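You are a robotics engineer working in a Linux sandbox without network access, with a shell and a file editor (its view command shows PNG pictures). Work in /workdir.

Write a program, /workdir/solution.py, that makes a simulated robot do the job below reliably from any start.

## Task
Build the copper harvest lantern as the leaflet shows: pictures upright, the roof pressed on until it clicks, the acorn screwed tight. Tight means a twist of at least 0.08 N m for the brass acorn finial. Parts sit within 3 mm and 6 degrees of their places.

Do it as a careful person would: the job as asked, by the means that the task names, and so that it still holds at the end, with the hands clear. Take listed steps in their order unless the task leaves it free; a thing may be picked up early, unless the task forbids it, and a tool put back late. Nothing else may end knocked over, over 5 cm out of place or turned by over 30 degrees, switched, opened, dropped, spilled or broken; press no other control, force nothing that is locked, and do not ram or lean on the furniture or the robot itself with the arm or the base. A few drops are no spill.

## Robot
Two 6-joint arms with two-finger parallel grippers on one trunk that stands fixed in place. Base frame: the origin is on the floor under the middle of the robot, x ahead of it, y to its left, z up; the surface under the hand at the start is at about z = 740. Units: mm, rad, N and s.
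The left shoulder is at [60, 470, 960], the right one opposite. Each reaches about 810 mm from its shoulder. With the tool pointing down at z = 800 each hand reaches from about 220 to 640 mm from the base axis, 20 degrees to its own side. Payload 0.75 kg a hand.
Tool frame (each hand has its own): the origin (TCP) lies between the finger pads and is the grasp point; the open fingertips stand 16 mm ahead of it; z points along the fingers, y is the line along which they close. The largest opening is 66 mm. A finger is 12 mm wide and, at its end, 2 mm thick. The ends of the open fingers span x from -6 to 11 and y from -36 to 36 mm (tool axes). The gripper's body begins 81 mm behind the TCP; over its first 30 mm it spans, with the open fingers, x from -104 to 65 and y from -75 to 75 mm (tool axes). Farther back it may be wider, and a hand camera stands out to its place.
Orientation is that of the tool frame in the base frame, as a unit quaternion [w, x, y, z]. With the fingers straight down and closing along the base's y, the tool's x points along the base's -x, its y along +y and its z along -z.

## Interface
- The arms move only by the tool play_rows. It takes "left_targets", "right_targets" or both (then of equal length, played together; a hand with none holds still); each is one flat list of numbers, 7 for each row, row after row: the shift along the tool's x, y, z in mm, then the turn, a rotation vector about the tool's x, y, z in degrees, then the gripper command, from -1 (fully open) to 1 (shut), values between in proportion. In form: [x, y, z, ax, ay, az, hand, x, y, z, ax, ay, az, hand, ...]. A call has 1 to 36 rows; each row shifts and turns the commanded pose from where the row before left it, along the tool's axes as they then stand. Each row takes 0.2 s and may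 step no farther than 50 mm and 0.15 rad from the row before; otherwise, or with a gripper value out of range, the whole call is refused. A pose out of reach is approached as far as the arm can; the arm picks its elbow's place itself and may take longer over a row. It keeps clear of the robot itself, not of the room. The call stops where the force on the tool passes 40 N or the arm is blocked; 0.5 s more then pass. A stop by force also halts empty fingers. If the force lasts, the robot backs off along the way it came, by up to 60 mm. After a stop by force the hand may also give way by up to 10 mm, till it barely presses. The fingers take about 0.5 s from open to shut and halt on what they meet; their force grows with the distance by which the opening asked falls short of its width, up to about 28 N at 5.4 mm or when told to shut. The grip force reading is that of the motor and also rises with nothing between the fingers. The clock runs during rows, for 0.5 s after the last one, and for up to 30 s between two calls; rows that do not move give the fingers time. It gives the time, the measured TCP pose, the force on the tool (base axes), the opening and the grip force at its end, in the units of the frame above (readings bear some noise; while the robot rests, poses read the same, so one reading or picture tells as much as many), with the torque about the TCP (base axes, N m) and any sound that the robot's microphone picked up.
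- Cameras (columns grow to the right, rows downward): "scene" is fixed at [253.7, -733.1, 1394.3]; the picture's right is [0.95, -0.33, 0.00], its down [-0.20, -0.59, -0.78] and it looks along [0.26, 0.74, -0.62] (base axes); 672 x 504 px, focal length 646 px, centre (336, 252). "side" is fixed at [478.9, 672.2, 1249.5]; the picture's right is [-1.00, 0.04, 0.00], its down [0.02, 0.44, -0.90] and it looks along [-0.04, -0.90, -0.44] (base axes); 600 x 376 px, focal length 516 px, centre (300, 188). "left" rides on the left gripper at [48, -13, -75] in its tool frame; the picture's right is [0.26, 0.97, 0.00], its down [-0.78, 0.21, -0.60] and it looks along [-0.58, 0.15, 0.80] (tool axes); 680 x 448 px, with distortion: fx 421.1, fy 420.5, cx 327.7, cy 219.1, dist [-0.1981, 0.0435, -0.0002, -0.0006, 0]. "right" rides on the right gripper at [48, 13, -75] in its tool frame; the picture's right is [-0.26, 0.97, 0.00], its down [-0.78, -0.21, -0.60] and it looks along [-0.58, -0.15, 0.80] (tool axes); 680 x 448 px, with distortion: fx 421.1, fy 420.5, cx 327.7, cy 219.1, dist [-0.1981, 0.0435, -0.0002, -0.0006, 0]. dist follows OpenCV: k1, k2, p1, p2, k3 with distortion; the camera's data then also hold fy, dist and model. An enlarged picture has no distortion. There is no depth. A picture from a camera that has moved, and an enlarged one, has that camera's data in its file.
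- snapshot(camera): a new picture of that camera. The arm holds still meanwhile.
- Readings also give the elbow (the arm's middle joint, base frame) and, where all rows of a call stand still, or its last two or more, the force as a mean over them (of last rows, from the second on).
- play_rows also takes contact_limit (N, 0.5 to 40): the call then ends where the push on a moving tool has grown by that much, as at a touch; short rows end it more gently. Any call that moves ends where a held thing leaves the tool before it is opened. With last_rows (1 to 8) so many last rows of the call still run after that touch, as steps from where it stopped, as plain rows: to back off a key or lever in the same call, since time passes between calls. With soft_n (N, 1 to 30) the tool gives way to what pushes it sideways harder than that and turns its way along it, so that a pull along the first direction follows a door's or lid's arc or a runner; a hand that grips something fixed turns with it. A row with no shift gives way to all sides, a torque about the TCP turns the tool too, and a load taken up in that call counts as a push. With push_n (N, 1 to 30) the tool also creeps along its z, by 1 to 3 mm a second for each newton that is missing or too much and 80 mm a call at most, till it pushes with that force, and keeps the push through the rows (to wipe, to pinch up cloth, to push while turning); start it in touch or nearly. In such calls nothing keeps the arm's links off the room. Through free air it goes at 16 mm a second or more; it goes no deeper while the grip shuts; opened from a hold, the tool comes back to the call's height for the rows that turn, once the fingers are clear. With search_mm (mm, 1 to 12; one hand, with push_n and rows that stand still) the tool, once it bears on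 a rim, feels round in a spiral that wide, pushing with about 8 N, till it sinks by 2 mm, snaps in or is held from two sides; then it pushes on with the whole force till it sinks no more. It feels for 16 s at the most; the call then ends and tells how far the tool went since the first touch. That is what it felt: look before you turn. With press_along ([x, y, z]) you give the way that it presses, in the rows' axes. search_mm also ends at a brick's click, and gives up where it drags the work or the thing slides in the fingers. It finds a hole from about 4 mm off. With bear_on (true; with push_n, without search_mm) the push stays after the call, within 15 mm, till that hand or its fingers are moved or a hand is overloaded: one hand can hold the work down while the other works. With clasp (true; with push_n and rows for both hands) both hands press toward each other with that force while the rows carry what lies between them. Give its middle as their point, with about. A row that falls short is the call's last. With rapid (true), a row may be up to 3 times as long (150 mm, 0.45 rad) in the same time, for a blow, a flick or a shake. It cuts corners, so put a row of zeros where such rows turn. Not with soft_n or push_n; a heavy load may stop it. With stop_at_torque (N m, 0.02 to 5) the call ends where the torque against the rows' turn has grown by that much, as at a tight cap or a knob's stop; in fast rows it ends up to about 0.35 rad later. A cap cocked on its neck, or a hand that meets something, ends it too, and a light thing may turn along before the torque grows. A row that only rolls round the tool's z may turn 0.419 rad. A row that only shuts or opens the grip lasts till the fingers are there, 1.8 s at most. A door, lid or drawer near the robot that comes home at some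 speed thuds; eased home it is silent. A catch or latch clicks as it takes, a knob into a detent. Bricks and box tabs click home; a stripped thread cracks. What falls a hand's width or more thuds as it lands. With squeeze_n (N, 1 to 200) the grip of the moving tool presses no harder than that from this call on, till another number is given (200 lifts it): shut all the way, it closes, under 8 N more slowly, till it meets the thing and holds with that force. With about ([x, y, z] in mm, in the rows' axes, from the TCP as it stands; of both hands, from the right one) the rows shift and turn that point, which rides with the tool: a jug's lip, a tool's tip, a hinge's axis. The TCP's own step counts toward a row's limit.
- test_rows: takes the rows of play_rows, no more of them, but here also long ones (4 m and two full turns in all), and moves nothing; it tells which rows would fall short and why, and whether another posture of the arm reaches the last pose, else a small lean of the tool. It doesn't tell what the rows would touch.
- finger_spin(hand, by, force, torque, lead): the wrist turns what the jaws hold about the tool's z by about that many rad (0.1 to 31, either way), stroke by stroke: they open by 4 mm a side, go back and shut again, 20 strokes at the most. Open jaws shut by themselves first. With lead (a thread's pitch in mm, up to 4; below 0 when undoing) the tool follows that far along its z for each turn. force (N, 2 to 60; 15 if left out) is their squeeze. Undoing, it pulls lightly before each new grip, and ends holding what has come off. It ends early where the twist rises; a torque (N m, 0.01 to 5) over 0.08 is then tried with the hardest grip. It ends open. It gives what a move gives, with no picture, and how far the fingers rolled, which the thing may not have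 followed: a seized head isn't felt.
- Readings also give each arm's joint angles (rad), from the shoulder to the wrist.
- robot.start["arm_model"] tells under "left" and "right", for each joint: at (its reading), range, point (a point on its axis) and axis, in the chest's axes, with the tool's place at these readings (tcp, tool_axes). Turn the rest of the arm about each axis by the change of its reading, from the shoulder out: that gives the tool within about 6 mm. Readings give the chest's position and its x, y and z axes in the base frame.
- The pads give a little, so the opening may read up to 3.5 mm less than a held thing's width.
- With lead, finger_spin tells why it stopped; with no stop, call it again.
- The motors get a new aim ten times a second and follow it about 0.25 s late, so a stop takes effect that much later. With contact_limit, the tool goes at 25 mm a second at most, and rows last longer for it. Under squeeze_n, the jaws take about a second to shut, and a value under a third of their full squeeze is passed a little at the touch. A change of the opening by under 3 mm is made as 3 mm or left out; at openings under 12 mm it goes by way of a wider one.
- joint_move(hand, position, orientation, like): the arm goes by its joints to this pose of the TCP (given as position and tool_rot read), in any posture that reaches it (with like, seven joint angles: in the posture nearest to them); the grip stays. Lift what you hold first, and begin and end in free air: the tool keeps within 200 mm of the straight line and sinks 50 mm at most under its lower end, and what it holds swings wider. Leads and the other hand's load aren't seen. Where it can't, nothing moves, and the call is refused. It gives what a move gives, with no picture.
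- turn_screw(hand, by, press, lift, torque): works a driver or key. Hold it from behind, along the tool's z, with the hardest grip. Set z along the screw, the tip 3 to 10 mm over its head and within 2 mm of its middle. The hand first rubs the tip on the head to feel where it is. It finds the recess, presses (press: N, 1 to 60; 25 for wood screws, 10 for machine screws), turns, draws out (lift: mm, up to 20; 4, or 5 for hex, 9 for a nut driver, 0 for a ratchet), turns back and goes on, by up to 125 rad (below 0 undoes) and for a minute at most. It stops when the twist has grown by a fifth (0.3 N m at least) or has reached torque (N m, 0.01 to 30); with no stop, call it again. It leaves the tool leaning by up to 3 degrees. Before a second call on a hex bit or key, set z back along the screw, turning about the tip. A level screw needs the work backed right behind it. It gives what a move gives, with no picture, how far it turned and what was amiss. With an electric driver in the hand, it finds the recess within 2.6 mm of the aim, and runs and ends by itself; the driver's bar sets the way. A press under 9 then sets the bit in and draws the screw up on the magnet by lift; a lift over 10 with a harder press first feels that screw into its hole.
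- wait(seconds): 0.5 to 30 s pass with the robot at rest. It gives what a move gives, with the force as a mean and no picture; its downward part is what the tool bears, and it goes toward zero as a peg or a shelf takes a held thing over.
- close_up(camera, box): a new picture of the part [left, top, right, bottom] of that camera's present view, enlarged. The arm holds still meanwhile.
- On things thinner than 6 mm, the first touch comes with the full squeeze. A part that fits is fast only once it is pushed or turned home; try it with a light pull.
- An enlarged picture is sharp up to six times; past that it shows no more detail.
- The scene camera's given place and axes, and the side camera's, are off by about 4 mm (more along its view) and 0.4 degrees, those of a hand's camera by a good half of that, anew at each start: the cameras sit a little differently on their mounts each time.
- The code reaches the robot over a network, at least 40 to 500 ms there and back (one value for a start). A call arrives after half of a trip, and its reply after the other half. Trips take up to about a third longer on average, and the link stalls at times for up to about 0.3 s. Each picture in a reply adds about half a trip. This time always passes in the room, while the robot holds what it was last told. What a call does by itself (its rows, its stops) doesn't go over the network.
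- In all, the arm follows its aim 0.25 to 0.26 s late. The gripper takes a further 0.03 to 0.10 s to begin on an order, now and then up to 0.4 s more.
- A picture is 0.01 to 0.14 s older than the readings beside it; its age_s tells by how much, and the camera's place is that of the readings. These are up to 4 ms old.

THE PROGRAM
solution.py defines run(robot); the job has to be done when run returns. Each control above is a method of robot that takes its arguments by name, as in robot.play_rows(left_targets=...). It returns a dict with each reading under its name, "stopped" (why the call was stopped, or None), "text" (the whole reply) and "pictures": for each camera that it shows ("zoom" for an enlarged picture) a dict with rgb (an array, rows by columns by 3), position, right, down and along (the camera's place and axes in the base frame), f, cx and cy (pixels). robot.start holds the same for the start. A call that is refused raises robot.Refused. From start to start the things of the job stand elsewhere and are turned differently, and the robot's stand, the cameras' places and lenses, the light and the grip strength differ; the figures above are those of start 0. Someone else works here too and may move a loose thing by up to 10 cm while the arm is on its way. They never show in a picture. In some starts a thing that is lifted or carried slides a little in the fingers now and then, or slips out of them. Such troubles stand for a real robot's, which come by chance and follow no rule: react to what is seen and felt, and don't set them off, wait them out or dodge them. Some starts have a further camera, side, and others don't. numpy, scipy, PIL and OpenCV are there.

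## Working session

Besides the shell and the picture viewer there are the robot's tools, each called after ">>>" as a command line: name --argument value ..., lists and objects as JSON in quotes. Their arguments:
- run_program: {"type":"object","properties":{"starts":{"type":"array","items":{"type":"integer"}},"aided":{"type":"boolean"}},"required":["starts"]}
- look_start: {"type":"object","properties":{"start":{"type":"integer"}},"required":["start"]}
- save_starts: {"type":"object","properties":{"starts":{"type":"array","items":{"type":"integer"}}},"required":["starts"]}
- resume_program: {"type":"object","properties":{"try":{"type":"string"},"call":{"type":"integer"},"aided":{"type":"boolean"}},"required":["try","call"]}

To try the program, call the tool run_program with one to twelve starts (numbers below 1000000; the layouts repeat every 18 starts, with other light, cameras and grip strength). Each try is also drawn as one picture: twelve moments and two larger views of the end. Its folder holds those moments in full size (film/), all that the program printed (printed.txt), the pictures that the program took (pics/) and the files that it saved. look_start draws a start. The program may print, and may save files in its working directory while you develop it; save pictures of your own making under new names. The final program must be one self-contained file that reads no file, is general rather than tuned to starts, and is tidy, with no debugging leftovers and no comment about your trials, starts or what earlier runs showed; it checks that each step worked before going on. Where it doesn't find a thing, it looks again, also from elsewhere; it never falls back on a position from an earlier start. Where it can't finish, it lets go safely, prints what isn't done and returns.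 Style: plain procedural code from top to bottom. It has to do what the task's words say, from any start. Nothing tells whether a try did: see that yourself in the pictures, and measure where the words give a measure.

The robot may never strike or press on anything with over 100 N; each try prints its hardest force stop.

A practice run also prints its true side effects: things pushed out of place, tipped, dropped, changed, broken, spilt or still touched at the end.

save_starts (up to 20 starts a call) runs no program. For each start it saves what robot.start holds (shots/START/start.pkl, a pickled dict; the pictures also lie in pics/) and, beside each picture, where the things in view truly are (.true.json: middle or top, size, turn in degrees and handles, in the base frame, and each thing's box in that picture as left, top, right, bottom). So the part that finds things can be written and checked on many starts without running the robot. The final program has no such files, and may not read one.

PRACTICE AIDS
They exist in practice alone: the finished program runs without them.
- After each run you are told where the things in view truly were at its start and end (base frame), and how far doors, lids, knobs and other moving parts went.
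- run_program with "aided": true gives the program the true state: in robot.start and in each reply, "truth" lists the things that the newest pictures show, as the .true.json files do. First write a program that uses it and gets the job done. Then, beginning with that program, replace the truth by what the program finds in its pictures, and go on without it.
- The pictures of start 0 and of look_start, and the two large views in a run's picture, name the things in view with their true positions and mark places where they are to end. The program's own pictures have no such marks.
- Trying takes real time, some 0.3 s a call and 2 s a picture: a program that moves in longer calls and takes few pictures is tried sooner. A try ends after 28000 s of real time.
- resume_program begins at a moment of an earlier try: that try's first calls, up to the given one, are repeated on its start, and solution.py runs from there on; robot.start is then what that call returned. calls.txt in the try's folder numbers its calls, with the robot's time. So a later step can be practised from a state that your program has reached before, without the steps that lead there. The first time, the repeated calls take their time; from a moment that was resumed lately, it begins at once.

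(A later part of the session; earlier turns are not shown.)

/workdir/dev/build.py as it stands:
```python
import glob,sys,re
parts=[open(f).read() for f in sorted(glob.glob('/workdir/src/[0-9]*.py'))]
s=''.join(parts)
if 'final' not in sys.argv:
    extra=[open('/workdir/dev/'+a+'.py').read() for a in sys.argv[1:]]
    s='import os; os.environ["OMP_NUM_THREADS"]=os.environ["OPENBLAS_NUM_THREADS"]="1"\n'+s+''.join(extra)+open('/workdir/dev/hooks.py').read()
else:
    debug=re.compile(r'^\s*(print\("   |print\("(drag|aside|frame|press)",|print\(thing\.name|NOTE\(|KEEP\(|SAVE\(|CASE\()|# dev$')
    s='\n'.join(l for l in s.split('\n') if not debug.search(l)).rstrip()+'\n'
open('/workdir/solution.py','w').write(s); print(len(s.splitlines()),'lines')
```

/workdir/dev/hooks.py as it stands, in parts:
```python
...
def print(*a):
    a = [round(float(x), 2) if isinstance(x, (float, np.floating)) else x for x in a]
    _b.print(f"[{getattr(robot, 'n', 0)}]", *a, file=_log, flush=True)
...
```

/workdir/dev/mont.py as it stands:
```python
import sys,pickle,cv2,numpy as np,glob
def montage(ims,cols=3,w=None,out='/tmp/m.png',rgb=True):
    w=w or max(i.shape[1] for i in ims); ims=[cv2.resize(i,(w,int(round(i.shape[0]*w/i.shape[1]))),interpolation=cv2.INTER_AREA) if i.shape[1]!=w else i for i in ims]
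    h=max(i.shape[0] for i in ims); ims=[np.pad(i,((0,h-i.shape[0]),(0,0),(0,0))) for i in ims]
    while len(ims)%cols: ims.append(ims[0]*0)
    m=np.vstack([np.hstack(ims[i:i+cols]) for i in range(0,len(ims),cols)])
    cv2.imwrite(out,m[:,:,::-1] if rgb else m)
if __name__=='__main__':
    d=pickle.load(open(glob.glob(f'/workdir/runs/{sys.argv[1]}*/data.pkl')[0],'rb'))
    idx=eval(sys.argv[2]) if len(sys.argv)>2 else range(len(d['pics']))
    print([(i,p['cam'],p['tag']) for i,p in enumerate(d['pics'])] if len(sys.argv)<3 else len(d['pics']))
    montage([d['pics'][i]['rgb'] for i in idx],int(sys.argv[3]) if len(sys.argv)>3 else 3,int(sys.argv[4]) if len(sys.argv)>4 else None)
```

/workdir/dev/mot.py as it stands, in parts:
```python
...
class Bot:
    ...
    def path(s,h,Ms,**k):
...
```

>>> run_program --starts '[155,156,157,158,159,160,161,162,163,164,165,166]'

```text
start 155: the program ran to its end; ended at 1267 s after 836 calls; force stops 0; side effects: none; picture: runs/050_start155/film.png
truly, at the start (base frame, mm): copper lantern frame middle [417.0, 94.0, 804.0], turned -7.0 degrees; slim flameless candle middle [439.0, 196.0, 787.0], turned -61.0 degrees; red berry ring middle [552.0, 71.0, 746.0], turned 139.0 degrees; wide pumpkin pane middle [563.0, -113.0, 803.0], turned -93.0 degrees; wide pumpkin pane middle [487.0, -109.0, 803.0], turned -93.0 degrees; narrow leaf pane middle [525.0, -111.0, 803.0], turned -93.0 degrees; narrow leaf pane middle [449.0, -106.0, 803.0], turned -93.0 degrees; copper lantern roof middle [615.0, 299.0, 772.0], turned -79.0 degrees; brass acorn finial middle [306.0, 149.0, 752.0], turned 177.0 degrees; pane holder middle [508.0, -110.0, 752.0], turned -93.0 degrees
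truly, at the end (base frame, mm): copper lantern frame middle [300.0, -28.0, 804.0], turned -9.0 degrees; slim flameless candle middle [299.0, -28.0, 803.0], turned 112.0 degrees; red berry ring middle [299.0, -27.0, 768.0], turned 172.0 degrees; wide pumpkin pane middle [294.0, -64.0, 811.0], turned 171.0 degrees; wide pumpkin pane middle [305.0, 7.0, 811.0], turned 171.0 degrees; narrow leaf pane middle [252.0, -21.0, 811.0], turned 81.0 degrees; narrow leaf pane middle [347.0, -36.0, 811.0], turned 81.0 degrees; copper lantern roof middle [300.0, -28.0, 894.0], turned 171.0 degrees; brass acorn finial middle [300.0, -28.0, 936.0], turned -136.0 degrees
The lantern is built.

start 156: the program ran to its end; ended at 1290 s after 738 calls; force stops 0; side effects: none; picture: runs/050_start156/film.png
truly, at the start (base frame, mm): copper lantern frame middle [252.0, 204.0, 804.0], turned -33.0 degrees; slim flameless candle middle [456.0, 231.0, 787.0], turned -135.0 degrees; red berry ring middle [601.0, 304.0, 746.0], turned 2.0 degrees; wide pumpkin pane middle [448.0, 12.0, 803.0], turned -93.0 degrees; wide pumpkin pane middle [372.0, 15.0, 803.0], turned -93.0 degrees; narrow leaf pane middle [410.0, 13.0, 803.0], turned -93.0 degrees; narrow leaf pane middle [334.0, 17.0, 803.0], turned -93.0 degrees; copper lantern roof middle [369.0, 450.0, 772.0], turned -173.0 degrees; brass acorn finial middle [596.0, 72.0, 752.0], turned 97.0 degrees; pane holder middle [393.0, 14.0, 752.0], turned -93.0 degrees
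truly, at the end (base frame, mm): copper lantern frame middle [281.0, 198.0, 804.0], turned -41.0 degrees; slim flameless candle middle [281.0, 198.0, 803.0], turned -173.0 degrees; red berry ring middle [280.0, 196.0, 768.0], turned -156.0 degrees; wide pumpkin pane middle [258.0, 171.0, 811.0], turned 139.0 degrees; wide pumpkin pane middle [304.0, 226.0, 811.0], turned -41.0 degrees; narrow leaf pane middle [244.0, 230.0, 811.0], turned 49.0 degrees; narrow leaf pane middle [317.0, 168.0, 811.0], turned -131.0 degrees; copper lantern roof middle [281.0, 198.0, 894.0], turned 139.0 degrees; brass acorn finial middle [281.0, 198.0, 936.0], turned -128.0 degrees
The lantern is built.

start 157: the program ran to its end; ended at 1268 s after 796 calls; force stops 0; side effects: none; picture: runs/050_start157/film.png
truly, at the start (base frame, mm): copper lantern frame middle [563.0, 38.0, 804.0], turned -13.0 degrees; slim flameless candle middle [284.0, 20.0, 787.0], turned -95.0 degrees; red berry ring middle [432.0, 227.0, 746.0], turned 146.0 degrees; wide pumpkin pane middle [471.0, -188.0, 803.0], turned -79.0 degrees; wide pumpkin pane middle [397.0, -203.0, 803.0], turned -79.0 degrees; narrow leaf pane middle [434.0, -195.0, 803.0], turned -79.0 degrees; narrow leaf pane middle [359.0, -210.0, 803.0], turned -79.0 degrees; copper lantern roof middle [589.0, 267.0, 772.0], turned -148.0 degrees; brass acorn finial middle [390.0, 94.0, 752.0], turned 94.0 degrees; pane holder middle [417.0, -198.0, 752.0], turned -79.0 degrees
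truly, at the end (base frame, mm): copper lantern frame middle [297.0, -17.0, 804.0], turned -28.0 degrees; slim flameless candle middle [297.0, -17.0, 803.0], turned 70.0 degrees; red berry ring middle [297.0, -16.0, 768.0], turned -72.0 degrees; wide pumpkin pane middle [281.0, -49.0, 811.0], turned 152.0 degrees; wide pumpkin pane middle [314.0, 14.0, 811.0], turned -28.0 degrees; narrow leaf pane middle [255.0, 5.0, 811.0], turned 62.0 degrees; narrow leaf pane middle [339.0, -40.0, 811.0], turned 62.0 degrees; copper lantern roof middle [297.0, -17.0, 894.0], turned 152.0 degrees; brass acorn finial middle [297.0, -17.0, 936.0], turned 138.0 degrees
The lantern is built.

start 158: the program ran to its end; ended at 1369 s after 864 calls; force stops 0; side effects: none; picture: runs/050_start158/film.png
truly, at the start (base frame, mm): copper lantern frame middle [313.0, -72.0, 804.0], turned 141.0 degrees; slim flameless candle middle [633.0, 304.0, 787.0], turned -134.0 degrees; red berry ring middle [492.0, 293.0, 746.0], turned 152.0 degrees; wide pumpkin pane middle [558.0, -236.0, 803.0], turned -119.0 degrees; wide pumpkin pane middle [492.0, -200.0, 803.0], turned -119.0 degrees; narrow leaf pane middle [525.0, -218.0, 803.0], turned -119.0 degrees; narrow leaf pane middle [458.0, -181.0, 803.0], turned -119.0 degrees; copper lantern roof middle [514.0, 91.0, 772.0], turned -142.0 degrees; brass acorn finial middle [407.0, 154.0, 752.0], turned -147.0 degrees; pane holder middle [510.0, -210.0, 752.0], turned -119.0 degrees
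truly, at the end (base frame, mm): copper lantern frame middle [298.0, -31.0, 804.0], turned 130.0 degrees; slim flameless candle middle [298.0, -30.0, 803.0], turned -174.0 degrees; red berry ring middle [299.0, -31.0, 768.0], turned 103.0 degrees; wide pumpkin pane middle [270.0, -54.0, 811.0], turned 130.0 degrees; wide pumpkin pane middle [326.0, -8.0, 811.0], turned 130.0 degrees; narrow leaf pane middle [267.0, 6.0, 811.0], turned -140.0 degrees; narrow leaf pane middle [329.0, -68.0, 811.0], turned -140.0 degrees; copper lantern roof middle [298.0, -31.0, 894.0], turned 130.0 degrees; brass acorn finial middle [298.0, -31.0, 936.0], turned -74.0 degrees
The lantern is built.

start 159: the program ran to its end; ended at 1755 s after 1035 calls; force stops 0; side effects: none; picture: runs/050_start159/film.png
truly, at the start (base frame, mm): copper lantern frame middle [583.0, 141.0, 804.0], turned -63.0 degrees; slim flameless candle middle [460.0, 178.0, 787.0], turned -43.0 degrees; red berry ring middle [315.0, 242.0, 746.0], turned -48.0 degrees; wide pumpkin pane middle [546.0, -70.0, 803.0], turned -58.0 degrees; wide pumpkin pane middle [482.0, -110.0, 803.0], turned -58.0 degrees; narrow leaf pane middle [514.0, -90.0, 803.0], turned -58.0 degrees; narrow leaf pane middle [450.0, -130.0, 803.0], turned -58.0 degrees; copper lantern roof middle [404.0, 444.0, 772.0], turned 108.0 degrees; brass acorn finial middle [319.0, 63.0, 752.0], turned -121.0 degrees; pane holder middle [500.0, -99.0, 752.0], turned -58.0 degrees
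truly, at the end (base frame, mm): copper lantern frame middle [282.0, -26.0, 804.0], turned -67.0 degrees; slim flameless candle middle [283.0, -26.0, 803.0], turned -134.0 degrees; red berry ring middle [283.0, -26.0, 768.0], turned -78.0 degrees; wide pumpkin pane middle [249.0, -39.0, 811.0], turned -67.0 degrees; wide pumpkin pane middle [315.0, -12.0, 811.0], turned -67.0 degrees; narrow leaf pane middle [301.0, -70.0, 811.0], turned 23.0 degrees; narrow leaf pane middle [264.0, 19.0, 811.0], turned 23.0 degrees; copper lantern roof middle [282.0, -26.0, 894.0], turned -67.0 degrees; brass acorn finial middle [282.0, -26.0, 936.0], turned 57.0 degrees
Trouble: a move was stopped: stopped in row 29 (right hand): the held thing left the tool; the commanded pose is now the measured one.
Trouble: the roof is not where it was.
Trouble: a move was stopped: stopped in row 5 (left hand): the held thing left the tool; the commanded pose is now the measured one.
Trouble: a move was stopped: stopped in row 4 (right hand): the held thing left the tool; the commanded pose is now the measured one.
The lantern is built.

start 160: the program ran to its end; ended at 1263 s after 866 calls; force stops 0; side effects: none; picture: runs/050_start160/film.png
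truly, at the start (base frame, mm): copper lantern frame middle [518.0, 60.0, 804.0], turned -113.0 degrees; slim flameless candle middle [279.0, -70.0, 787.0], turned 122.0 degrees; red berry ring middle [284.0, 6.0, 746.0], turned -7.0 degrees; wide pumpkin pane middle [600.0, -169.0, 803.0], turned -99.0 degrees; wide pumpkin pane middle [525.0, -157.0, 803.0], turned -99.0 degrees; narrow leaf pane middle [562.0, -163.0, 803.0], turned -99.0 degrees; narrow leaf pane middle [487.0, -151.0, 803.0], turned -99.0 degrees; copper lantern roof middle [349.0, 205.0, 772.0], turned -161.0 degrees; brass acorn finial middle [299.0, -139.0, 752.0], turned -115.0 degrees; pane holder middle [546.0, -160.0, 752.0], turned -99.0 degrees
truly, at the end (base frame, mm): copper lantern frame middle [363.0, -99.0, 804.0], turned -126.0 degrees; slim flameless candle middle [363.0, -99.0, 803.0], turned 13.0 degrees; red berry ring middle [363.0, -99.0, 768.0], turned -44.0 degrees; wide pumpkin pane middle [392.0, -119.0, 811.0], turned -126.0 degrees; wide pumpkin pane middle [334.0, -78.0, 811.0], turned 54.0 degrees; narrow leaf pane middle [335.0, -137.0, 811.0], turned 144.0 degrees; narrow leaf pane middle [392.0, -60.0, 811.0], turned 144.0 degrees; copper lantern roof middle [363.0, -99.0, 894.0], turned -126.0 degrees; brass acorn finial middle [363.0, -99.0, 936.0], turned 72.0 degrees
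Trouble: the right arm finds no clear way.
Trouble: the right arm finds no clear way.
The lantern is built.

start 161: the program ran to its end; ended at 1597 s after 874 calls; force stops 0; side effects: none; picture: runs/050_start161/film.png
truly, at the start (base frame, mm): copper lantern frame middle [409.0, 48.0, 804.0], turned -67.0 degrees; slim flameless candle middle [581.0, -10.0, 787.0], turned 112.0 degrees; red berry ring middle [357.0, 366.0, 746.0], turned -91.0 degrees; wide pumpkin pane middle [636.0, -117.0, 803.0], turned -67.0 degrees; wide pumpkin pane middle [565.0, -146.0, 803.0], turned -67.0 degrees; narrow leaf pane middle [600.0, -131.0, 803.0], turned -67.0 degrees; narrow leaf pane middle [530.0, -160.0, 803.0], turned -67.0 degrees; copper lantern roof middle [593.0, 282.0, 772.0], turned -39.0 degrees; brass acorn finial middle [596.0, 115.0, 752.0], turned -169.0 degrees
truly, at the end (base frame, mm): copper lantern frame middle [298.0, -35.0, 804.0], turned -83.0 degrees; slim flameless candle middle [299.0, -34.0, 803.0], turned 154.0 degrees; red berry ring middle [299.0, -35.0, 768.0], turned -144.0 degrees; wide pumpkin pane middle [263.0, -39.0, 811.0], turned 97.0 degrees; wide pumpkin pane middle [334.0, -31.0, 811.0], turned -83.0 degrees; narrow leaf pane middle [305.0, -82.0, 811.0], turned 7.0 degrees; narrow leaf pane middle [293.0, 13.0, 811.0], turned -173.0 degrees; copper lantern roof middle [298.0, -35.0, 894.0], turned -83.0 degrees; brass acorn finial middle [298.0, -35.0, 936.0], turned -89.0 degrees
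Trouble: the frame is not where it was.
The lantern is built.

start 162: the program ran to its end; ended at 1335 s after 809 calls; force stops 0; side effects: none; picture: runs/050_start162/film.png
truly, at the start (base frame, mm): copper lantern frame middle [433.0, -64.0, 804.0], turned -108.0 degrees; slim flameless candle middle [303.0, -191.0, 787.0], turned 74.0 degrees; red berry ring middle [483.0, 68.0, 746.0], turned 41.0 degrees; wide pumpkin pane middle [543.0, -274.0, 803.0], turned -110.0 degrees; wide pumpkin pane middle [471.0, -248.0, 803.0], turned -110.0 degrees; narrow leaf pane middle [507.0, -261.0, 803.0], turned -110.0 degrees; narrow leaf pane middle [436.0, -234.0, 803.0], turned -110.0 degrees; copper lantern roof middle [625.0, 83.0, 772.0], turned -98.0 degrees; brass acorn finial middle [638.0, -207.0, 752.0], turned 47.0 degrees; pane holder middle [491.0, -255.0, 752.0], turned -110.0 degrees
truly, at the end (base frame, mm): copper lantern frame middle [313.0, -29.0, 804.0], turned -170.0 degrees; slim flameless candle middle [313.0, -29.0, 803.0], turned 144.0 degrees; red berry ring middle [313.0, -28.0, 768.0], turned -129.0 degrees; wide pumpkin pane middle [319.0, -65.0, 811.0], turned 10.0 degrees; wide pumpkin pane middle [306.0, 7.0, 811.0], turned -170.0 degrees; narrow leaf pane middle [265.0, -38.0, 811.0], turned -80.0 degrees; narrow leaf pane middle [360.0, -21.0, 811.0], turned 100.0 degrees; copper lantern roof middle [313.0, -29.0, 894.0], turned -169.0 degrees; brass acorn finial middle [313.0, -29.0, 936.0], turned -95.0 degrees
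The lantern is built.

start 163: the program ran to its end; ended at 1741 s after 943 calls; force stops 0; side effects: none; picture: runs/050_start163/film.png
truly, at the start (base frame, mm): copper lantern frame middle [458.0, 52.0, 804.0], turned -42.0 degrees; slim flameless candle middle [276.0, 93.0, 787.0], turned -42.0 degrees; red berry ring middle [551.0, 213.0, 746.0], turned 6.0 degrees; wide pumpkin pane middle [588.0, -102.0, 803.0], turned -81.0 degrees; wide pumpkin pane middle [513.0, -113.0, 803.0], turned -81.0 degrees; narrow leaf pane middle [550.0, -107.0, 803.0], turned -81.0 degrees; narrow leaf pane middle [475.0, -119.0, 803.0], turned -81.0 degrees; copper lantern roof middle [536.0, 405.0, 772.0], turned -162.0 degrees; brass acorn finial middle [579.0, 22.0, 752.0], turned 39.0 degrees; pane holder middle [534.0, -110.0, 752.0], turned -81.0 degrees
truly, at the end (base frame, mm): copper lantern frame middle [297.0, -26.0, 804.0], turned -46.0 degrees; slim flameless candle middle [297.0, -27.0, 803.0], turned -3.0 degrees; red berry ring middle [297.0, -28.0, 768.0], turned -145.0 degrees; wide pumpkin pane middle [271.0, -52.0, 811.0], turned -46.0 degrees; wide pumpkin pane middle [322.0, -1.0, 811.0], turned -46.0 degrees; narrow leaf pane middle [329.0, -61.0, 811.0], turned 44.0 degrees; narrow leaf pane middle [263.0, 9.0, 811.0], turned 44.0 degrees; copper lantern roof middle [297.0, -26.0, 894.0], turned 134.0 degrees; brass acorn finial middle [297.0, -26.0, 936.0], turned 118.0 degrees
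Trouble: the roof is not where it was.
The lantern is built.

start 164: the program ran to its end; ended at 1295 s after 877 calls; force stops 0; side effects: none; picture: runs/050_start164/film.png
truly, at the start (base frame, mm): copper lantern frame middle [476.0, 32.0, 804.0], turned 67.0 degrees; slim flameless candle middle [333.0, 217.0, 787.0], turned -83.0 degrees; red berry ring middle [333.0, -15.0, 746.0], turned -74.0 degrees; wide pumpkin pane middle [471.0, -141.0, 803.0], turned -97.0 degrees; wide pumpkin pane middle [396.0, -133.0, 803.0], turned -97.0 degrees; narrow leaf pane middle [433.0, -137.0, 803.0], turned -97.0 degrees; narrow leaf pane middle [358.0, -128.0, 803.0], turned -97.0 degrees; copper lantern roof middle [485.0, 267.0, 772.0], turned 151.0 degrees; brass acorn finial middle [574.0, -119.0, 752.0], turned 55.0 degrees; pane holder middle [417.0, -135.0, 752.0], turned -97.0 degrees
truly, at the end (base frame, mm): copper lantern frame middle [284.0, -18.0, 804.0], turned 62.0 degrees; slim flameless candle middle [285.0, -18.0, 803.0], turned -21.0 degrees; red berry ring middle [285.0, -20.0, 768.0], turned 34.0 degrees; wide pumpkin pane middle [253.0, -1.0, 811.0], turned 62.0 degrees; wide pumpkin pane middle [317.0, -34.0, 811.0], turned -118.0 degrees; narrow leaf pane middle [262.0, -60.0, 811.0], turned -28.0 degrees; narrow leaf pane middle [307.0, 24.0, 811.0], turned 152.0 degrees; copper lantern roof middle [284.0, -18.0, 894.0], turned 62.0 degrees; brass acorn finial middle [284.0, -18.0, 936.0], turned -33.0 degrees
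Trouble: the ring is not where it was.
The lantern is built.

start 165: the program ran to its end; ended at 1282 s after 855 calls; force stops 0; side effects: none; picture: runs/050_start165/film.png
truly, at the start (base frame, mm): copper lantern frame middle [329.0, 78.0, 804.0], turned 114.0 degrees; slim flameless candle middle [545.0, -132.0, 787.0], turned 30.0 degrees; red berry ring middle [403.0, -146.0, 746.0], turned -143.0 degrees; wide pumpkin pane middle [606.0, -299.0, 803.0], turned -99.0 degrees; wide pumpkin pane middle [531.0, -288.0, 803.0], turned -99.0 degrees; narrow leaf pane middle [568.0, -293.0, 803.0], turned -99.0 degrees; narrow leaf pane middle [493.0, -282.0, 803.0], turned -99.0 degrees; copper lantern roof middle [556.0, 107.0, 772.0], turned -75.0 degrees; brass acorn finial middle [464.0, -45.0, 752.0], turned -86.0 degrees
truly, at the end (base frame, mm): copper lantern frame middle [294.0, -22.0, 804.0], turned 100.0 degrees; slim flameless candle middle [294.0, -22.0, 803.0], turned 88.0 degrees; red berry ring middle [294.0, -23.0, 768.0], turned 29.0 degrees; wide pumpkin pane middle [258.0, -28.0, 811.0], turned -80.0 degrees; wide pumpkin pane middle [329.0, -16.0, 811.0], turned -80.0 degrees; narrow leaf pane middle [302.0, -69.0, 811.0], turned 10.0 degrees; narrow leaf pane middle [286.0, 25.0, 811.0], turned -170.0 degrees; copper lantern roof middle [294.0, -22.0, 894.0], turned -80.0 degrees; brass acorn finial middle [294.0, -22.0, 936.0], turned -135.0 degrees
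Trouble: the ring is not where it was.
The lantern is built.

start 166: the program ran to its end; ended at 1332 s after 881 calls; force stops 0; side effects: none; picture: runs/050_start166/film.png
truly, at the start (base frame, mm): copper lantern frame middle [586.0, -120.0, 804.0], turned 34.0 degrees; slim flameless candle middle [446.0, -115.0, 787.0], turned -41.0 degrees; red berry ring middle [356.0, 189.0, 746.0], turned -36.0 degrees; wide pumpkin pane middle [579.0, -284.0, 803.0], turned -74.0 degrees; wide pumpkin pane middle [506.0, -304.0, 803.0], turned -74.0 degrees; narrow leaf pane middle [542.0, -294.0, 803.0], turned -74.0 degrees; narrow leaf pane middle [469.0, -315.0, 803.0], turned -74.0 degrees; copper lantern roof middle [541.0, 175.0, 772.0], turned 152.0 degrees; brass acorn finial middle [418.0, 7.0, 752.0], turned -177.0 degrees; pane holder middle [526.0, -299.0, 752.0], turned -74.0 degrees
truly, at the end (base frame, mm): copper lantern frame middle [302.0, -52.0, 804.0], turned 26.0 degrees; slim flameless candle middle [303.0, -52.0, 803.0], turned -20.0 degrees; red berry ring middle [303.0, -52.0, 768.0], turned 24.0 degrees; wide pumpkin pane middle [287.0, -19.0, 811.0], turned 26.0 degrees; wide pumpkin pane middle [318.0, -84.0, 811.0], turned 26.0 degrees; narrow leaf pane middle [259.0, -72.0, 811.0], turned -64.0 degrees; narrow leaf pane middle [346.0, -31.0, 811.0], turned -64.0 degrees; copper lantern roof middle [302.0, -52.0, 894.0], turned -154.0 degrees; brass acorn finial middle [302.0, -52.0, 936.0], turned 78.0 degrees
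The lantern is built.
```

View /workdir/runs/050_start159/film.png

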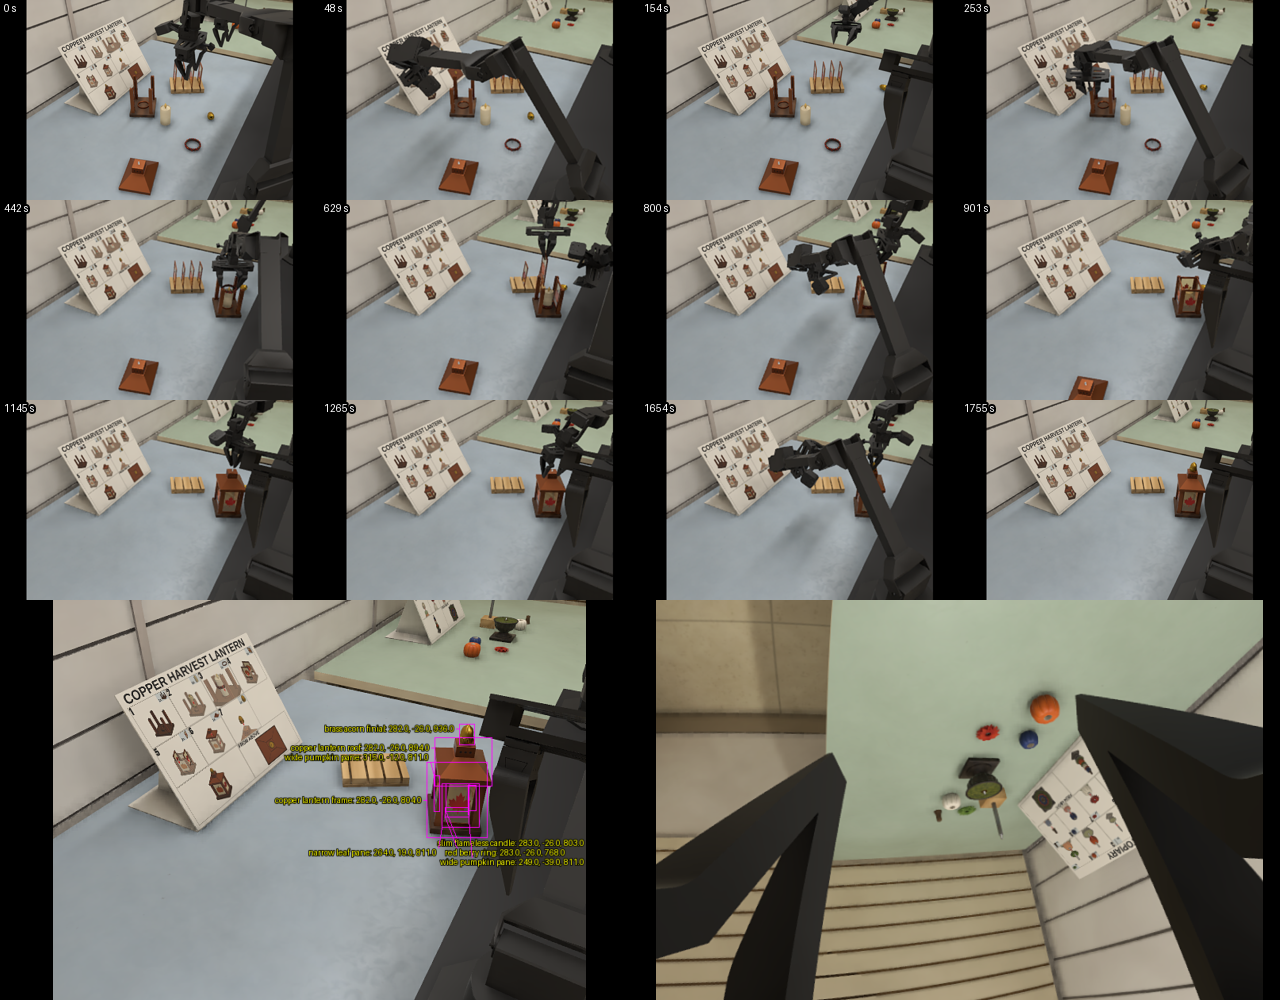

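View /workdir/runs/050_start162/film.png

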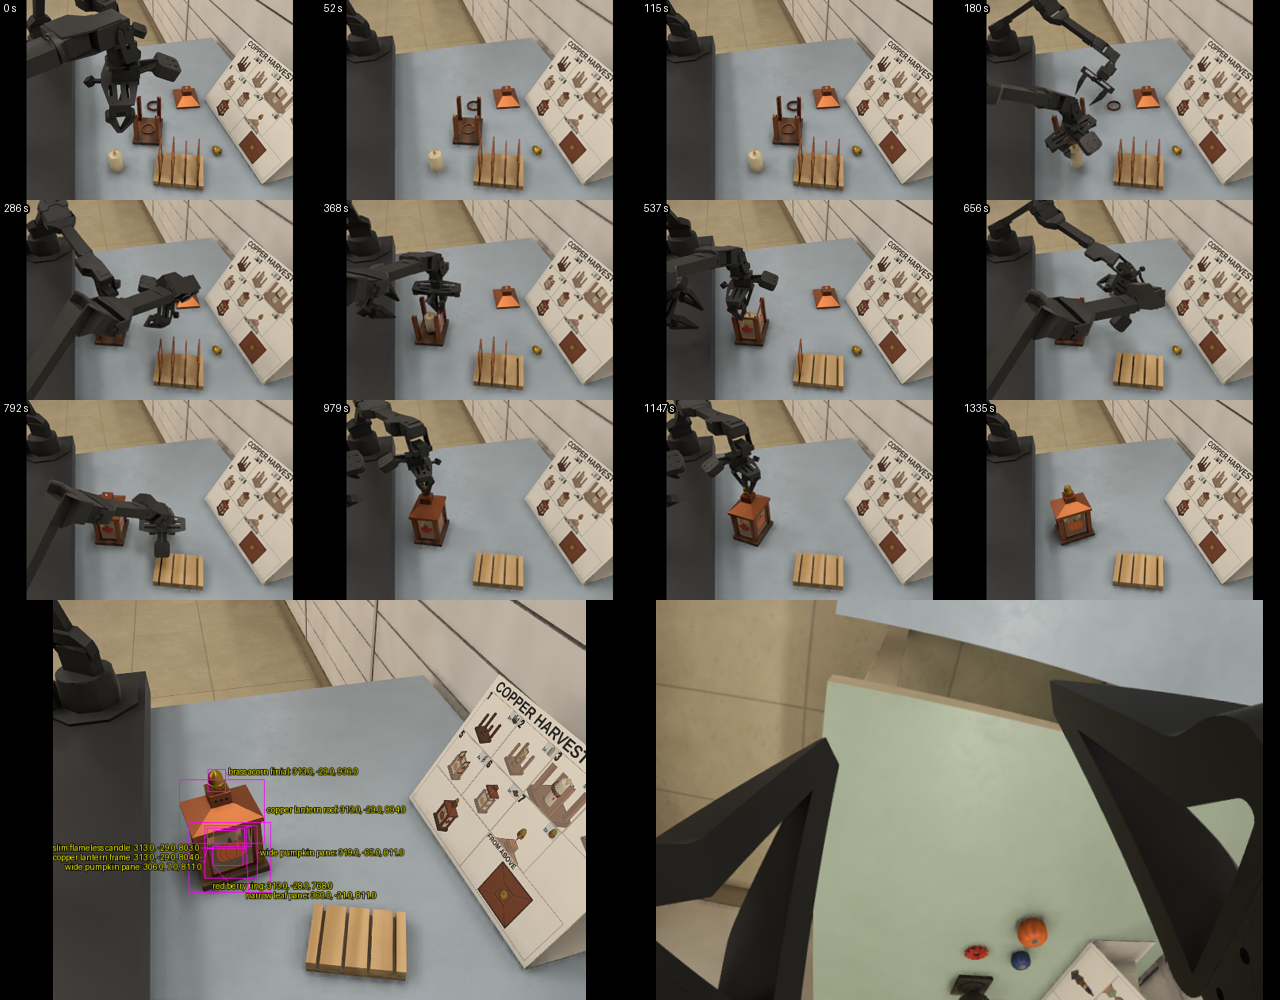

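```bash
cd /workdir; md5sum solution.py runs/050_start166/solution.py runs/049_start144/solution.py; grep -c "left the tool" runs/049_*/printed.txt runs/050_*/printed.txt | grep -v ":0"; grep -n "print(\|open(\|import \|truth\|pickle" solution.py; sed -n 1,30p solution.py
```

```text
f67ee399c81d5af233d9f4177c4218bc  solution.py
f67ee399c81d5af233d9f4177c4218bc  runs/050_start166/solution.py
f67ee399c81d5af233d9f4177c4218bc  runs/049_start144/solution.py
runs/049_start150/printed.txt:2
runs/049_start151/printed.txt:1
runs/049_start154/printed.txt:1
runs/050_start159/printed.txt:3
7:from contextlib import suppress
8:from itertools import product
9:from types import SimpleNamespace as Record
11:import cv2
12:import numpy as np
13:from scipy import ndimage
14:from scipy.spatial import ConvexHull
15:from scipy.spatial.transform import Rotation
1562:def footprint(thing):
1589:    gaps = np.dstack([np.min([furniture] + [footprint_gaps(thing, footprint(other)) for other in fixed], axis=0)]
1590:                     + [footprint_gaps(thing, footprint(other)) for other in movable])
1616:    return thinned((footprint(thing) + steps[:, None]).reshape(-1, 2), 12)
1639:        costs += np.clip(70 - footprint_gaps(frame, footprint(other)), 0, 40) / 30
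1673:    home = footprint(moved(things["holder"], things["holder"].home))
1674:    crowd = [(footprint(other), 120 if other.shape.high[2] > 60 else 60) for other in others_than(thing)]
2031:    costs = np.maximum(0, 140 - footprint_gaps(frame, footprint(thing))) / 10 + length(SPOTS - here[:2, 3]) / 100
2191:        if length(ground[:, None] - footprint(thing)).min() < 20:
2465:            print(f"Trouble: {trouble}.")
2493:        print(f"Giving up: {trouble}.")
2495:    print("Not done: " + "; ".join(name for name, _ in to_do) + "." if to_do else "The lantern is built.")
"""Builds the copper harvest lantern: candle, berry ring, four panes, roof and acorn.

The program finds the parts by fitting their shapes to the edges in its pictures, calibrates both
arms against those parts, and then sets each part in place while the other hand's camera watches.
Lengths are in mm and angles in rad. A pose is a 4 x 4 matrix in the base frame.
"""
from contextlib import suppress
from itertools import product
from types import SimpleNamespace as Record

import cv2
import numpy as np
from scipy import ndimage
from scipy.spatial import ConvexHull
from scipy.spatial.transform import Rotation

TABLE = 740.0
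SIGNS = (1, -1)


class Trouble(Exception):
    """A step did not work out as planned."""


# ---------------------------------------------------------------- poses

def pose(position=(0, 0, 0), rotation=np.eye(3)):
    result = np.eye(4)
    result[:3, :3] = rotation
    result[:3, 3] = position
```

```bash
cd /workdir && ls runs/050_start162/film; python3 - <<'EOF'
import glob
for d in sorted(glob.glob('/workdir/runs/049_*')+glob.glob('/workdir/runs/050_*')):
    c=[l.split() for l in open(d+'/calls.txt')]
    # last long run of calls without pictures = the strokes
    runs=[];cur=[]
    for x in c:
        if x[3] in('snapshot','close_up'):
            if cur: runs.append(cur)
            cur=[]
        else: cur.append(x)
    r=max(runs,key=len)
    print(d.split('_')[-1],len(r),'calls',r[0][1],r[-1][1],'waits',[x[1] for x in r if x[3]=='wait'].__len__(),end=' | ')
EOF
grep -h "lantern moved" runs/0[34]*/log.txt | awk '{print $(NF)}' | tr -d ']' | sort -n | tr '\n' ' '; grep -n "def roll" -A14 src/*.py | cut -c1-170; grep -n "def shut_on" -A22 src/80*.py | cut -c1-170
```

```text
00_0s.png
01_52s.png
02_115s.png
03_180s.png
04_286s.png
05_368s.png
06_537s.png
07_656s.png
08_792s.png
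09_979s.png
10_1147s.png
11_1335s.png
start138 175 calls 766.8 1045.0 waits 8 | start144 180 calls 970.8 1294.7 waits 8 | start145 190 calls 1190.0 1510.3 waits 8 | start146 203 calls 818.6 1119.8 waits 8 | start147 187 calls 885.4 1196.2 waits 8 | start148 188 calls 1053.1 1356.3 waits 8 | start149 186 calls 886.0 1172.6 waits 8 | start150 188 calls 1334.7 1668.7 waits 8 | start151 201 calls 1093.5 1423.7 waits 8 | start152 183 calls 1077.2 1404.5 waits 8 | start153 179 calls 1002.4 1301.8 waits 8 | start154 178 calls 1035.7 1305.8 waits 8 | start155 188 calls 900.9 1191.9 waits 8 | start156 186 calls 869.4 1207.2 waits 8 | start157 191 calls 880.6 1193.7 waits 8 | start158 195 calls 962.5 1291.5 waits 8 | start159 186 calls 1377.3 1678.6 waits 8 | start160 190 calls 894.1 1190.0 waits 8 | start161 192 calls 1153.2 1504.8 waits 8 | start162 203 calls 918.0 1251.6 waits 8 | start163 195 calls 1284.7 1647.0 waits 8 | start164 199 calls 927.8 1223.2 waits 8 | start165 199 calls 901.6 1202.9 waits 8 | start166 195 calls 934.6 1251.2 waits 8 | -46.91 -31.55 -24.51 -24.06 -22.57 -22.11 -19.37 -19.09 -15.03 -13.34 -12.38 -11.15 -10.22 -9.88 -9.77 -9.25 -8.97 -8.71 -6.95 -6.92 -6.74 -6.65 -6.58 -6.51 -6.03 -5.95 -5.93 -5.88 -5.75 -5.64 -5.49 -5.31 -4.94 -4.75 -4.63 -4.36 -3.87 -3.69 -2.92 -2.76 -2.61 -2.17 -2.14 -1.95 -1.47      2.15 src/20_arms.py:198:def roll(arm, angle, pace=0.145):
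src/20_arms.py-199-    """Turns the tool about its own axis and leaves the other joints alone."""
src/20_arms.py-200-    return play(arm, [arm.aim @ spin(z=angle * share) for share in shares(abs(angle) / pace)])
src/20_arms.py-201-
src/20_arms.py-202-
src/20_arms.py-203-def set_jaws(arm, opening, **options):
src/20_arms.py-204-    arm.asked = float(np.clip(opening, 0, WIDEST))
src/20_arms.py-205-    return play(arm, [arm.aim] * 2, **options)
src/20_arms.py-206-
src/20_arms.py-207-
src/20_arms.py-208-def pause(seconds=0.5):
src/20_arms.py-209-    return take_readings(robot.wait(seconds=seconds))
src/20_arms.py-210-
src/20_arms.py-211-
src/20_arms.py-212-def picture_pose(picture):
--
src/90_job.py:220:def roll_to_start(arm):
src/90_job.py-221-    expect_free(roll(arm, -STROKE_END - arm.side * arm.q[5]))
src/90_job.py-222-
src/90_job.py-223-
src/90_job.py-224-def set_acorn_on():
src/90_job.py-225-    """Sets the acorn on the stud and gives it a first stroke, bearing down a little so that its thread takes."""
src/90_job.py-226-    acorn, roof = things["acorn"], things["roof"]
src/90_job.py-227-    arm, seat = bring_over_seat(acorn)
src/90_job.py-228-    roll_to_start(arm)
src/90_job.py-229-    seat = seat @ spin(z=heading(inverse(roof.pose @ seat) @ acorn.pose))
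src/90_job.py-230-    for _ in range(5):
src/90_job.py-231-        enter(arm, seat, -1.5, 8)
src/90_job.py-232-        measure_load(arm, views_of(foot_points(acorn, acorn.pose), cameras), roof)
src/90_job.py-233-        print("   landed", between(roof.pose @ seat, acorn.pose) * DEG)
src/90_job.py-234-        if length(between(roof.pose @ seat, acorn.pose)[:2]) < 1.5:
20:def shut_on(arm, thing, widths):
21-    """Shuts the fingers on a thing, and tells which of these widths it has between them."""
22-    set_jaws(arm, 0)
23-    pause()
24-    if not max(1.5, min(widths) - 6) < arm.opening < max(widths) + 3:
25-        print("   opening", arm.opening, widths)
26-        lose_track(thing)
27-        raise Trouble(f"the {thing.name} is not between the fingers")
28-    return np.abs(np.array(widths) - PAD_GIVE - arm.opening).argmin()
29-
30-
31-def reach_for(plan):
32-    """Goes to a thing in two stages, with a look after each; gives the tool's intended pose at it."""
33-    arm, thing, grip = plan.arm, plan.thing, plan.grip
34-    make_way(arm, [plan.near, plan.take, plan.above])
35-    travel(arm, joints_for(arm, plan.near))
36-    look_at(arm, thing)
37-    set_jaws(arm, grip.opening)
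38-    close = pose(32 * unit((plan.near - plan.take)[:3, 3])) @ thing.pose @ grip.pose
39-    expect_free(slide(arm, close))
40-    settle(arm, close, 1.2)
41-    look_at(arm, thing)
42-    take = thing.pose @ grip.pose
```

```bash
cd /workdir && python3 - <<'EOF'
import sys,cv2; sys.path.insert(0,'dev')
from mont import montage
ims=[]
for n in ('08_792s','09_979s','10_1147s','11_1335s'):
    im=cv2.imread(f'runs/050_start162/film/{n}.png'); h,w=im.shape[:2]
    ims.append(cv2.resize(im[int(.2*h):int(.8*h),int(.12*w):int(.5*w)],None,fx=1.5,fy=1.5,interpolation=cv2.INTER_CUBIC))
montage(ims,4,rgb=False)
EOF
f=$(grep -l "lantern moved.*-46.91" runs/0[34]*/log.txt); echo $f; grep "stroke\|lantern moved\|started\|landed" $f | cut -c1-260; f=$(grep -l "lantern moved.*-31.55" runs/0[34]*/log.txt); echo $f; grep "stroke\|lantern moved" $f | cut -c1-260
```

```text
runs/033_start53/log.txt
[720]    landed [0.65 0.19 5.52 1.21 0.02 0.08]
[730]    started -0.1 | -0.2 | -0.2 | -0.3 | -0.3
[755]    stroke 18 0.11 0.10 0.15 0.13 0.11 0.08 0.11 0.11 0.12 0.05 0.13 0.12 0.10 0.12 0.12 0.15 0.07 0.09 [ 3.06 -0.25 83.69] -0.01
[780]    stroke 37 0.08 0.11 0.07 0.08 0.11 0.12 0.16 0.12 0.10 0.12 0.10 0.09 0.09 0.11 0.10 0.10 0.13 0.09 0.13 [ 3.1  -0.05 83.45] 0.01
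[807]    stroke 55 0.12 0.13 0.09 0.09 0.11 0.09 0.10 0.11 0.12 0.13 0.12 0.11 0.10 0.08 0.09 0.11 0.08 0.09 [ 3.6  -2.92 80.69] -0.02
[837]    stroke 73 0.12 0.12 0.10 0.10 0.09 0.14 0.11 0.10 0.09 0.11 0.11 0.09 0.12 0.09 0.11 0.09 0.07 0.10 [ 2.94 -4.78 79.38] -0.02
[865]    stroke 91 0.10 0.12 0.09 0.09 0.11 0.08 0.13 0.08 0.11 0.07 0.10 0.12 0.11 0.12 0.13 0.11 0.12 0.13 [ 3.57 -5.46 79.89] 0.01
[892]    stroke 109 0.09 0.09 0.09 0.08 0.14 0.09 0.12 0.12 0.12 0.09 0.13 0.11 0.11 0.15 0.12 0.11 0.09 0.11 [ 4.88 -6.62 79.33] -0.01
[904]    stroke 115 0.10 0.13 0.17 0.24 0.24 0.48 [ 4.92 -8.18 78.07] 0.21
[940]    lantern moved [  5.52  -5.96  -1.17  -0.36  -0.13 -46.91]
runs/033_start54/log.txt
[928]    stroke 18 0.08 0.10 0.10 0.07 0.13 0.09 0.10 0.13 0.05 0.11 0.11 0.12 0.10 0.11 0.13 0.12 0.10 0.08 [-0.1   1.81 81.58] -0.0
[958]    stroke 36 0.11 0.12 0.11 0.08 0.14 0.09 0.11 0.08 0.09 0.14 0.11 0.08 0.13 0.12 0.09 0.11 0.15 0.11 [ 4.52  0.9  80.23] 0.01
[987]    stroke 55 0.16 0.09 0.12 0.12 0.12 0.11 0.12 0.13 0.14 0.09 0.13 0.09 0.08 0.14 0.10 0.12 0.13 0.07 0.09 [ 3.67  4.2  81.45] -0.01
[1014]    stroke 73 0.13 0.13 0.14 0.10 0.13 0.08 0.09 0.12 0.11 0.11 0.10 0.11 0.10 0.11 0.08 0.12 0.10 0.11 [ 4.81  4.83 80.87] 0.0
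[1038]    stroke 91 0.12 0.11 0.15 0.14 0.10 0.13 0.11 0.08 0.12 0.13 0.12 0.12 0.09 0.11 0.12 0.10 0.11 0.10 [ 5.23  5.19 80.19] -0.01
[1065]    stroke 109 0.10 0.12 0.10 0.09 0.09 0.08 0.12 0.10 0.11 0.07 0.10 0.08 0.10 0.12 0.10 0.14 0.11 0.15 [ 6.34  3.02 79.61] 0.02
[1080]    stroke 112 0.29 0.30 0.48 [ 7.25  3.29 79.61] 0.25
[1116]    lantern moved [  8.5    3.44  -0.3   -0.08  -0.04 -31.55]
```

View /tmp/m.png

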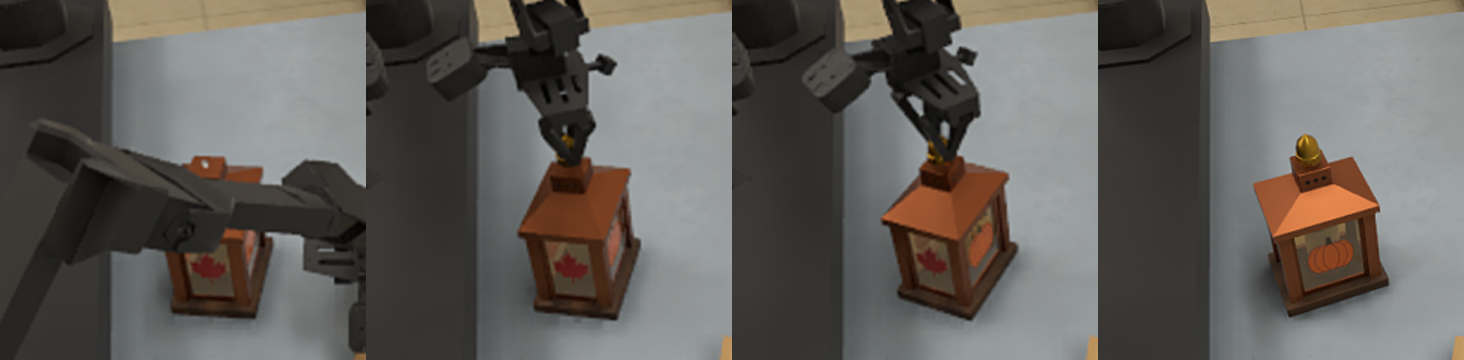

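```bash
cd /workdir && python3 dev/build.py keep
```

```text
2604 lines
```

>>> run_program --starts '[162]'

```text
start 162: the program ran to its end; ended at 1346 s after 796 calls; force stops 0; side effects: none; picture: runs/051_start162/film.png
truly, at the start (base frame, mm): copper lantern frame middle [433.0, -64.0, 804.0], turned -108.0 degrees; slim flameless candle middle [303.0, -191.0, 787.0], turned 74.0 degrees; red berry ring middle [483.0, 68.0, 746.0], turned 41.0 degrees; wide pumpkin pane middle [543.0, -274.0, 803.0], turned -110.0 degrees; wide pumpkin pane middle [471.0, -248.0, 803.0], turned -110.0 degrees; narrow leaf pane middle [507.0, -261.0, 803.0], turned -110.0 degrees; narrow leaf pane middle [436.0, -234.0, 803.0], turned -110.0 degrees; copper lantern roof middle [625.0, 83.0, 772.0], turned -98.0 degrees; brass acorn finial middle [638.0, -207.0, 752.0], turned 47.0 degrees; pane holder middle [491.0, -255.0, 752.0], turned -110.0 degrees
truly, at the end (base frame, mm): copper lantern frame middle [313.0, -28.0, 804.0], turned -138.0 degrees; slim flameless candle middle [313.0, -27.0, 803.0], turned 178.0 degrees; red berry ring middle [312.0, -29.0, 768.0], turned -102.0 degrees; wide pumpkin pane middle [337.0, -55.0, 811.0], turned 42.0 degrees; wide pumpkin pane middle [289.0, -1.0, 811.0], turned -138.0 degrees; narrow leaf pane middle [277.0, -60.0, 811.0], turned -48.0 degrees; narrow leaf pane middle [349.0, 4.0, 811.0], turned 132.0 degrees; copper lantern roof middle [313.0, -28.0, 894.0], turned -138.0 degrees; brass acorn finial middle [313.0, -28.0, 936.0], turned -139.0 degrees
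```

```bash
cd /workdir && cp keep/final_048.py solution.py && f=$(ls -d runs/*_start162 | tail -1)/log.txt; grep "stroke\|lantern moved\|started\|landed\|push\|seated acorn" $f | cut -c1-280
```

```text
[431]    push 10 [-2.1   0.62  0.37 -0.01 -1.35 -0.14] [ 1.4  3.7 13.1] []
[432]    push 17 [-2.62  0.45  0.55 -0.1  -2.21 -0.12] [-1.9  0.2 18.7] []
[433]    push 24 [-2.59  0.63  0.87 -0.29 -2.58 -0.04] [-2.9 -3.8 26.3] ['heard: snap']
[566]    landed [-0.05 -0.11  5.87  0.58 -0.63 -0.41]
[576]    started -0.6 | -0.7 | -1.0 | -1.3 | -1.5
[604]    stroke 18 0.11 0.13 0.09 0.08 0.09 0.14 0.06 0.10 0.13 0.14 0.12 0.11 0.12 0.07 0.08 0.08 0.07 0.11 [-0.6  -0.12 83.09] -0.02
[631]    stroke 36 0.10 0.10 0.10 0.12 0.10 0.09 0.08 0.11 0.14 0.13 0.12 0.12 0.09 0.09 0.10 0.13 0.11 0.08 [ 1.12  0.29 80.93] 0.01
[655]    stroke 54 0.10 0.12 0.12 0.11 0.15 0.10 0.13 0.12 0.14 0.12 0.11 0.13 0.11 0.13 0.11 0.06 0.09 0.11 [ 2.72 -0.49 80.56] -0.02
[686]    stroke 73 0.12 0.10 0.08 0.13 0.13 0.12 0.17 0.13 0.14 0.10 0.13 0.12 0.13 0.15 0.13 0.13 0.14 0.10 0.14 [ 5.84 -2.78 77.79] 0.02
[714]    stroke 91 0.15 0.11 0.10 0.09 0.08 0.11 0.11 0.08 0.12 0.11 0.11 0.12 0.14 0.08 0.12 0.14 0.12 0.12 [ 7.34 -4.59 79.28] 0.02
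[744]    stroke 109 0.10 0.12 0.12 0.12 0.11 0.09 0.09 0.13 0.12 0.13 0.08 0.13 0.10 0.14 0.10 0.14 0.09 0.14 [ 8.03 -4.06 77.1 ] 0.01
[760]    stroke 113 0.18 0.29 0.25 0.45 [ 8.7  -6.04 79.16] 0.21
[796]    lantern moved [ 10.44  -5.47  -0.44   0.01   0.   -29.12]
[796]    seated acorn [-0.18 -0.44 -0.17 -0.09 -0.2   0.13] 0.83 0.72 0.85 1.00 | 0.72 0.98
```

```bash
cd /workdir && md5sum solution.py keep/final_048.py
```

```text
f67ee399c81d5af233d9f4177c4218bc  solution.py
f67ee399c81d5af233d9f4177c4218bc  keep/final_048.py
```

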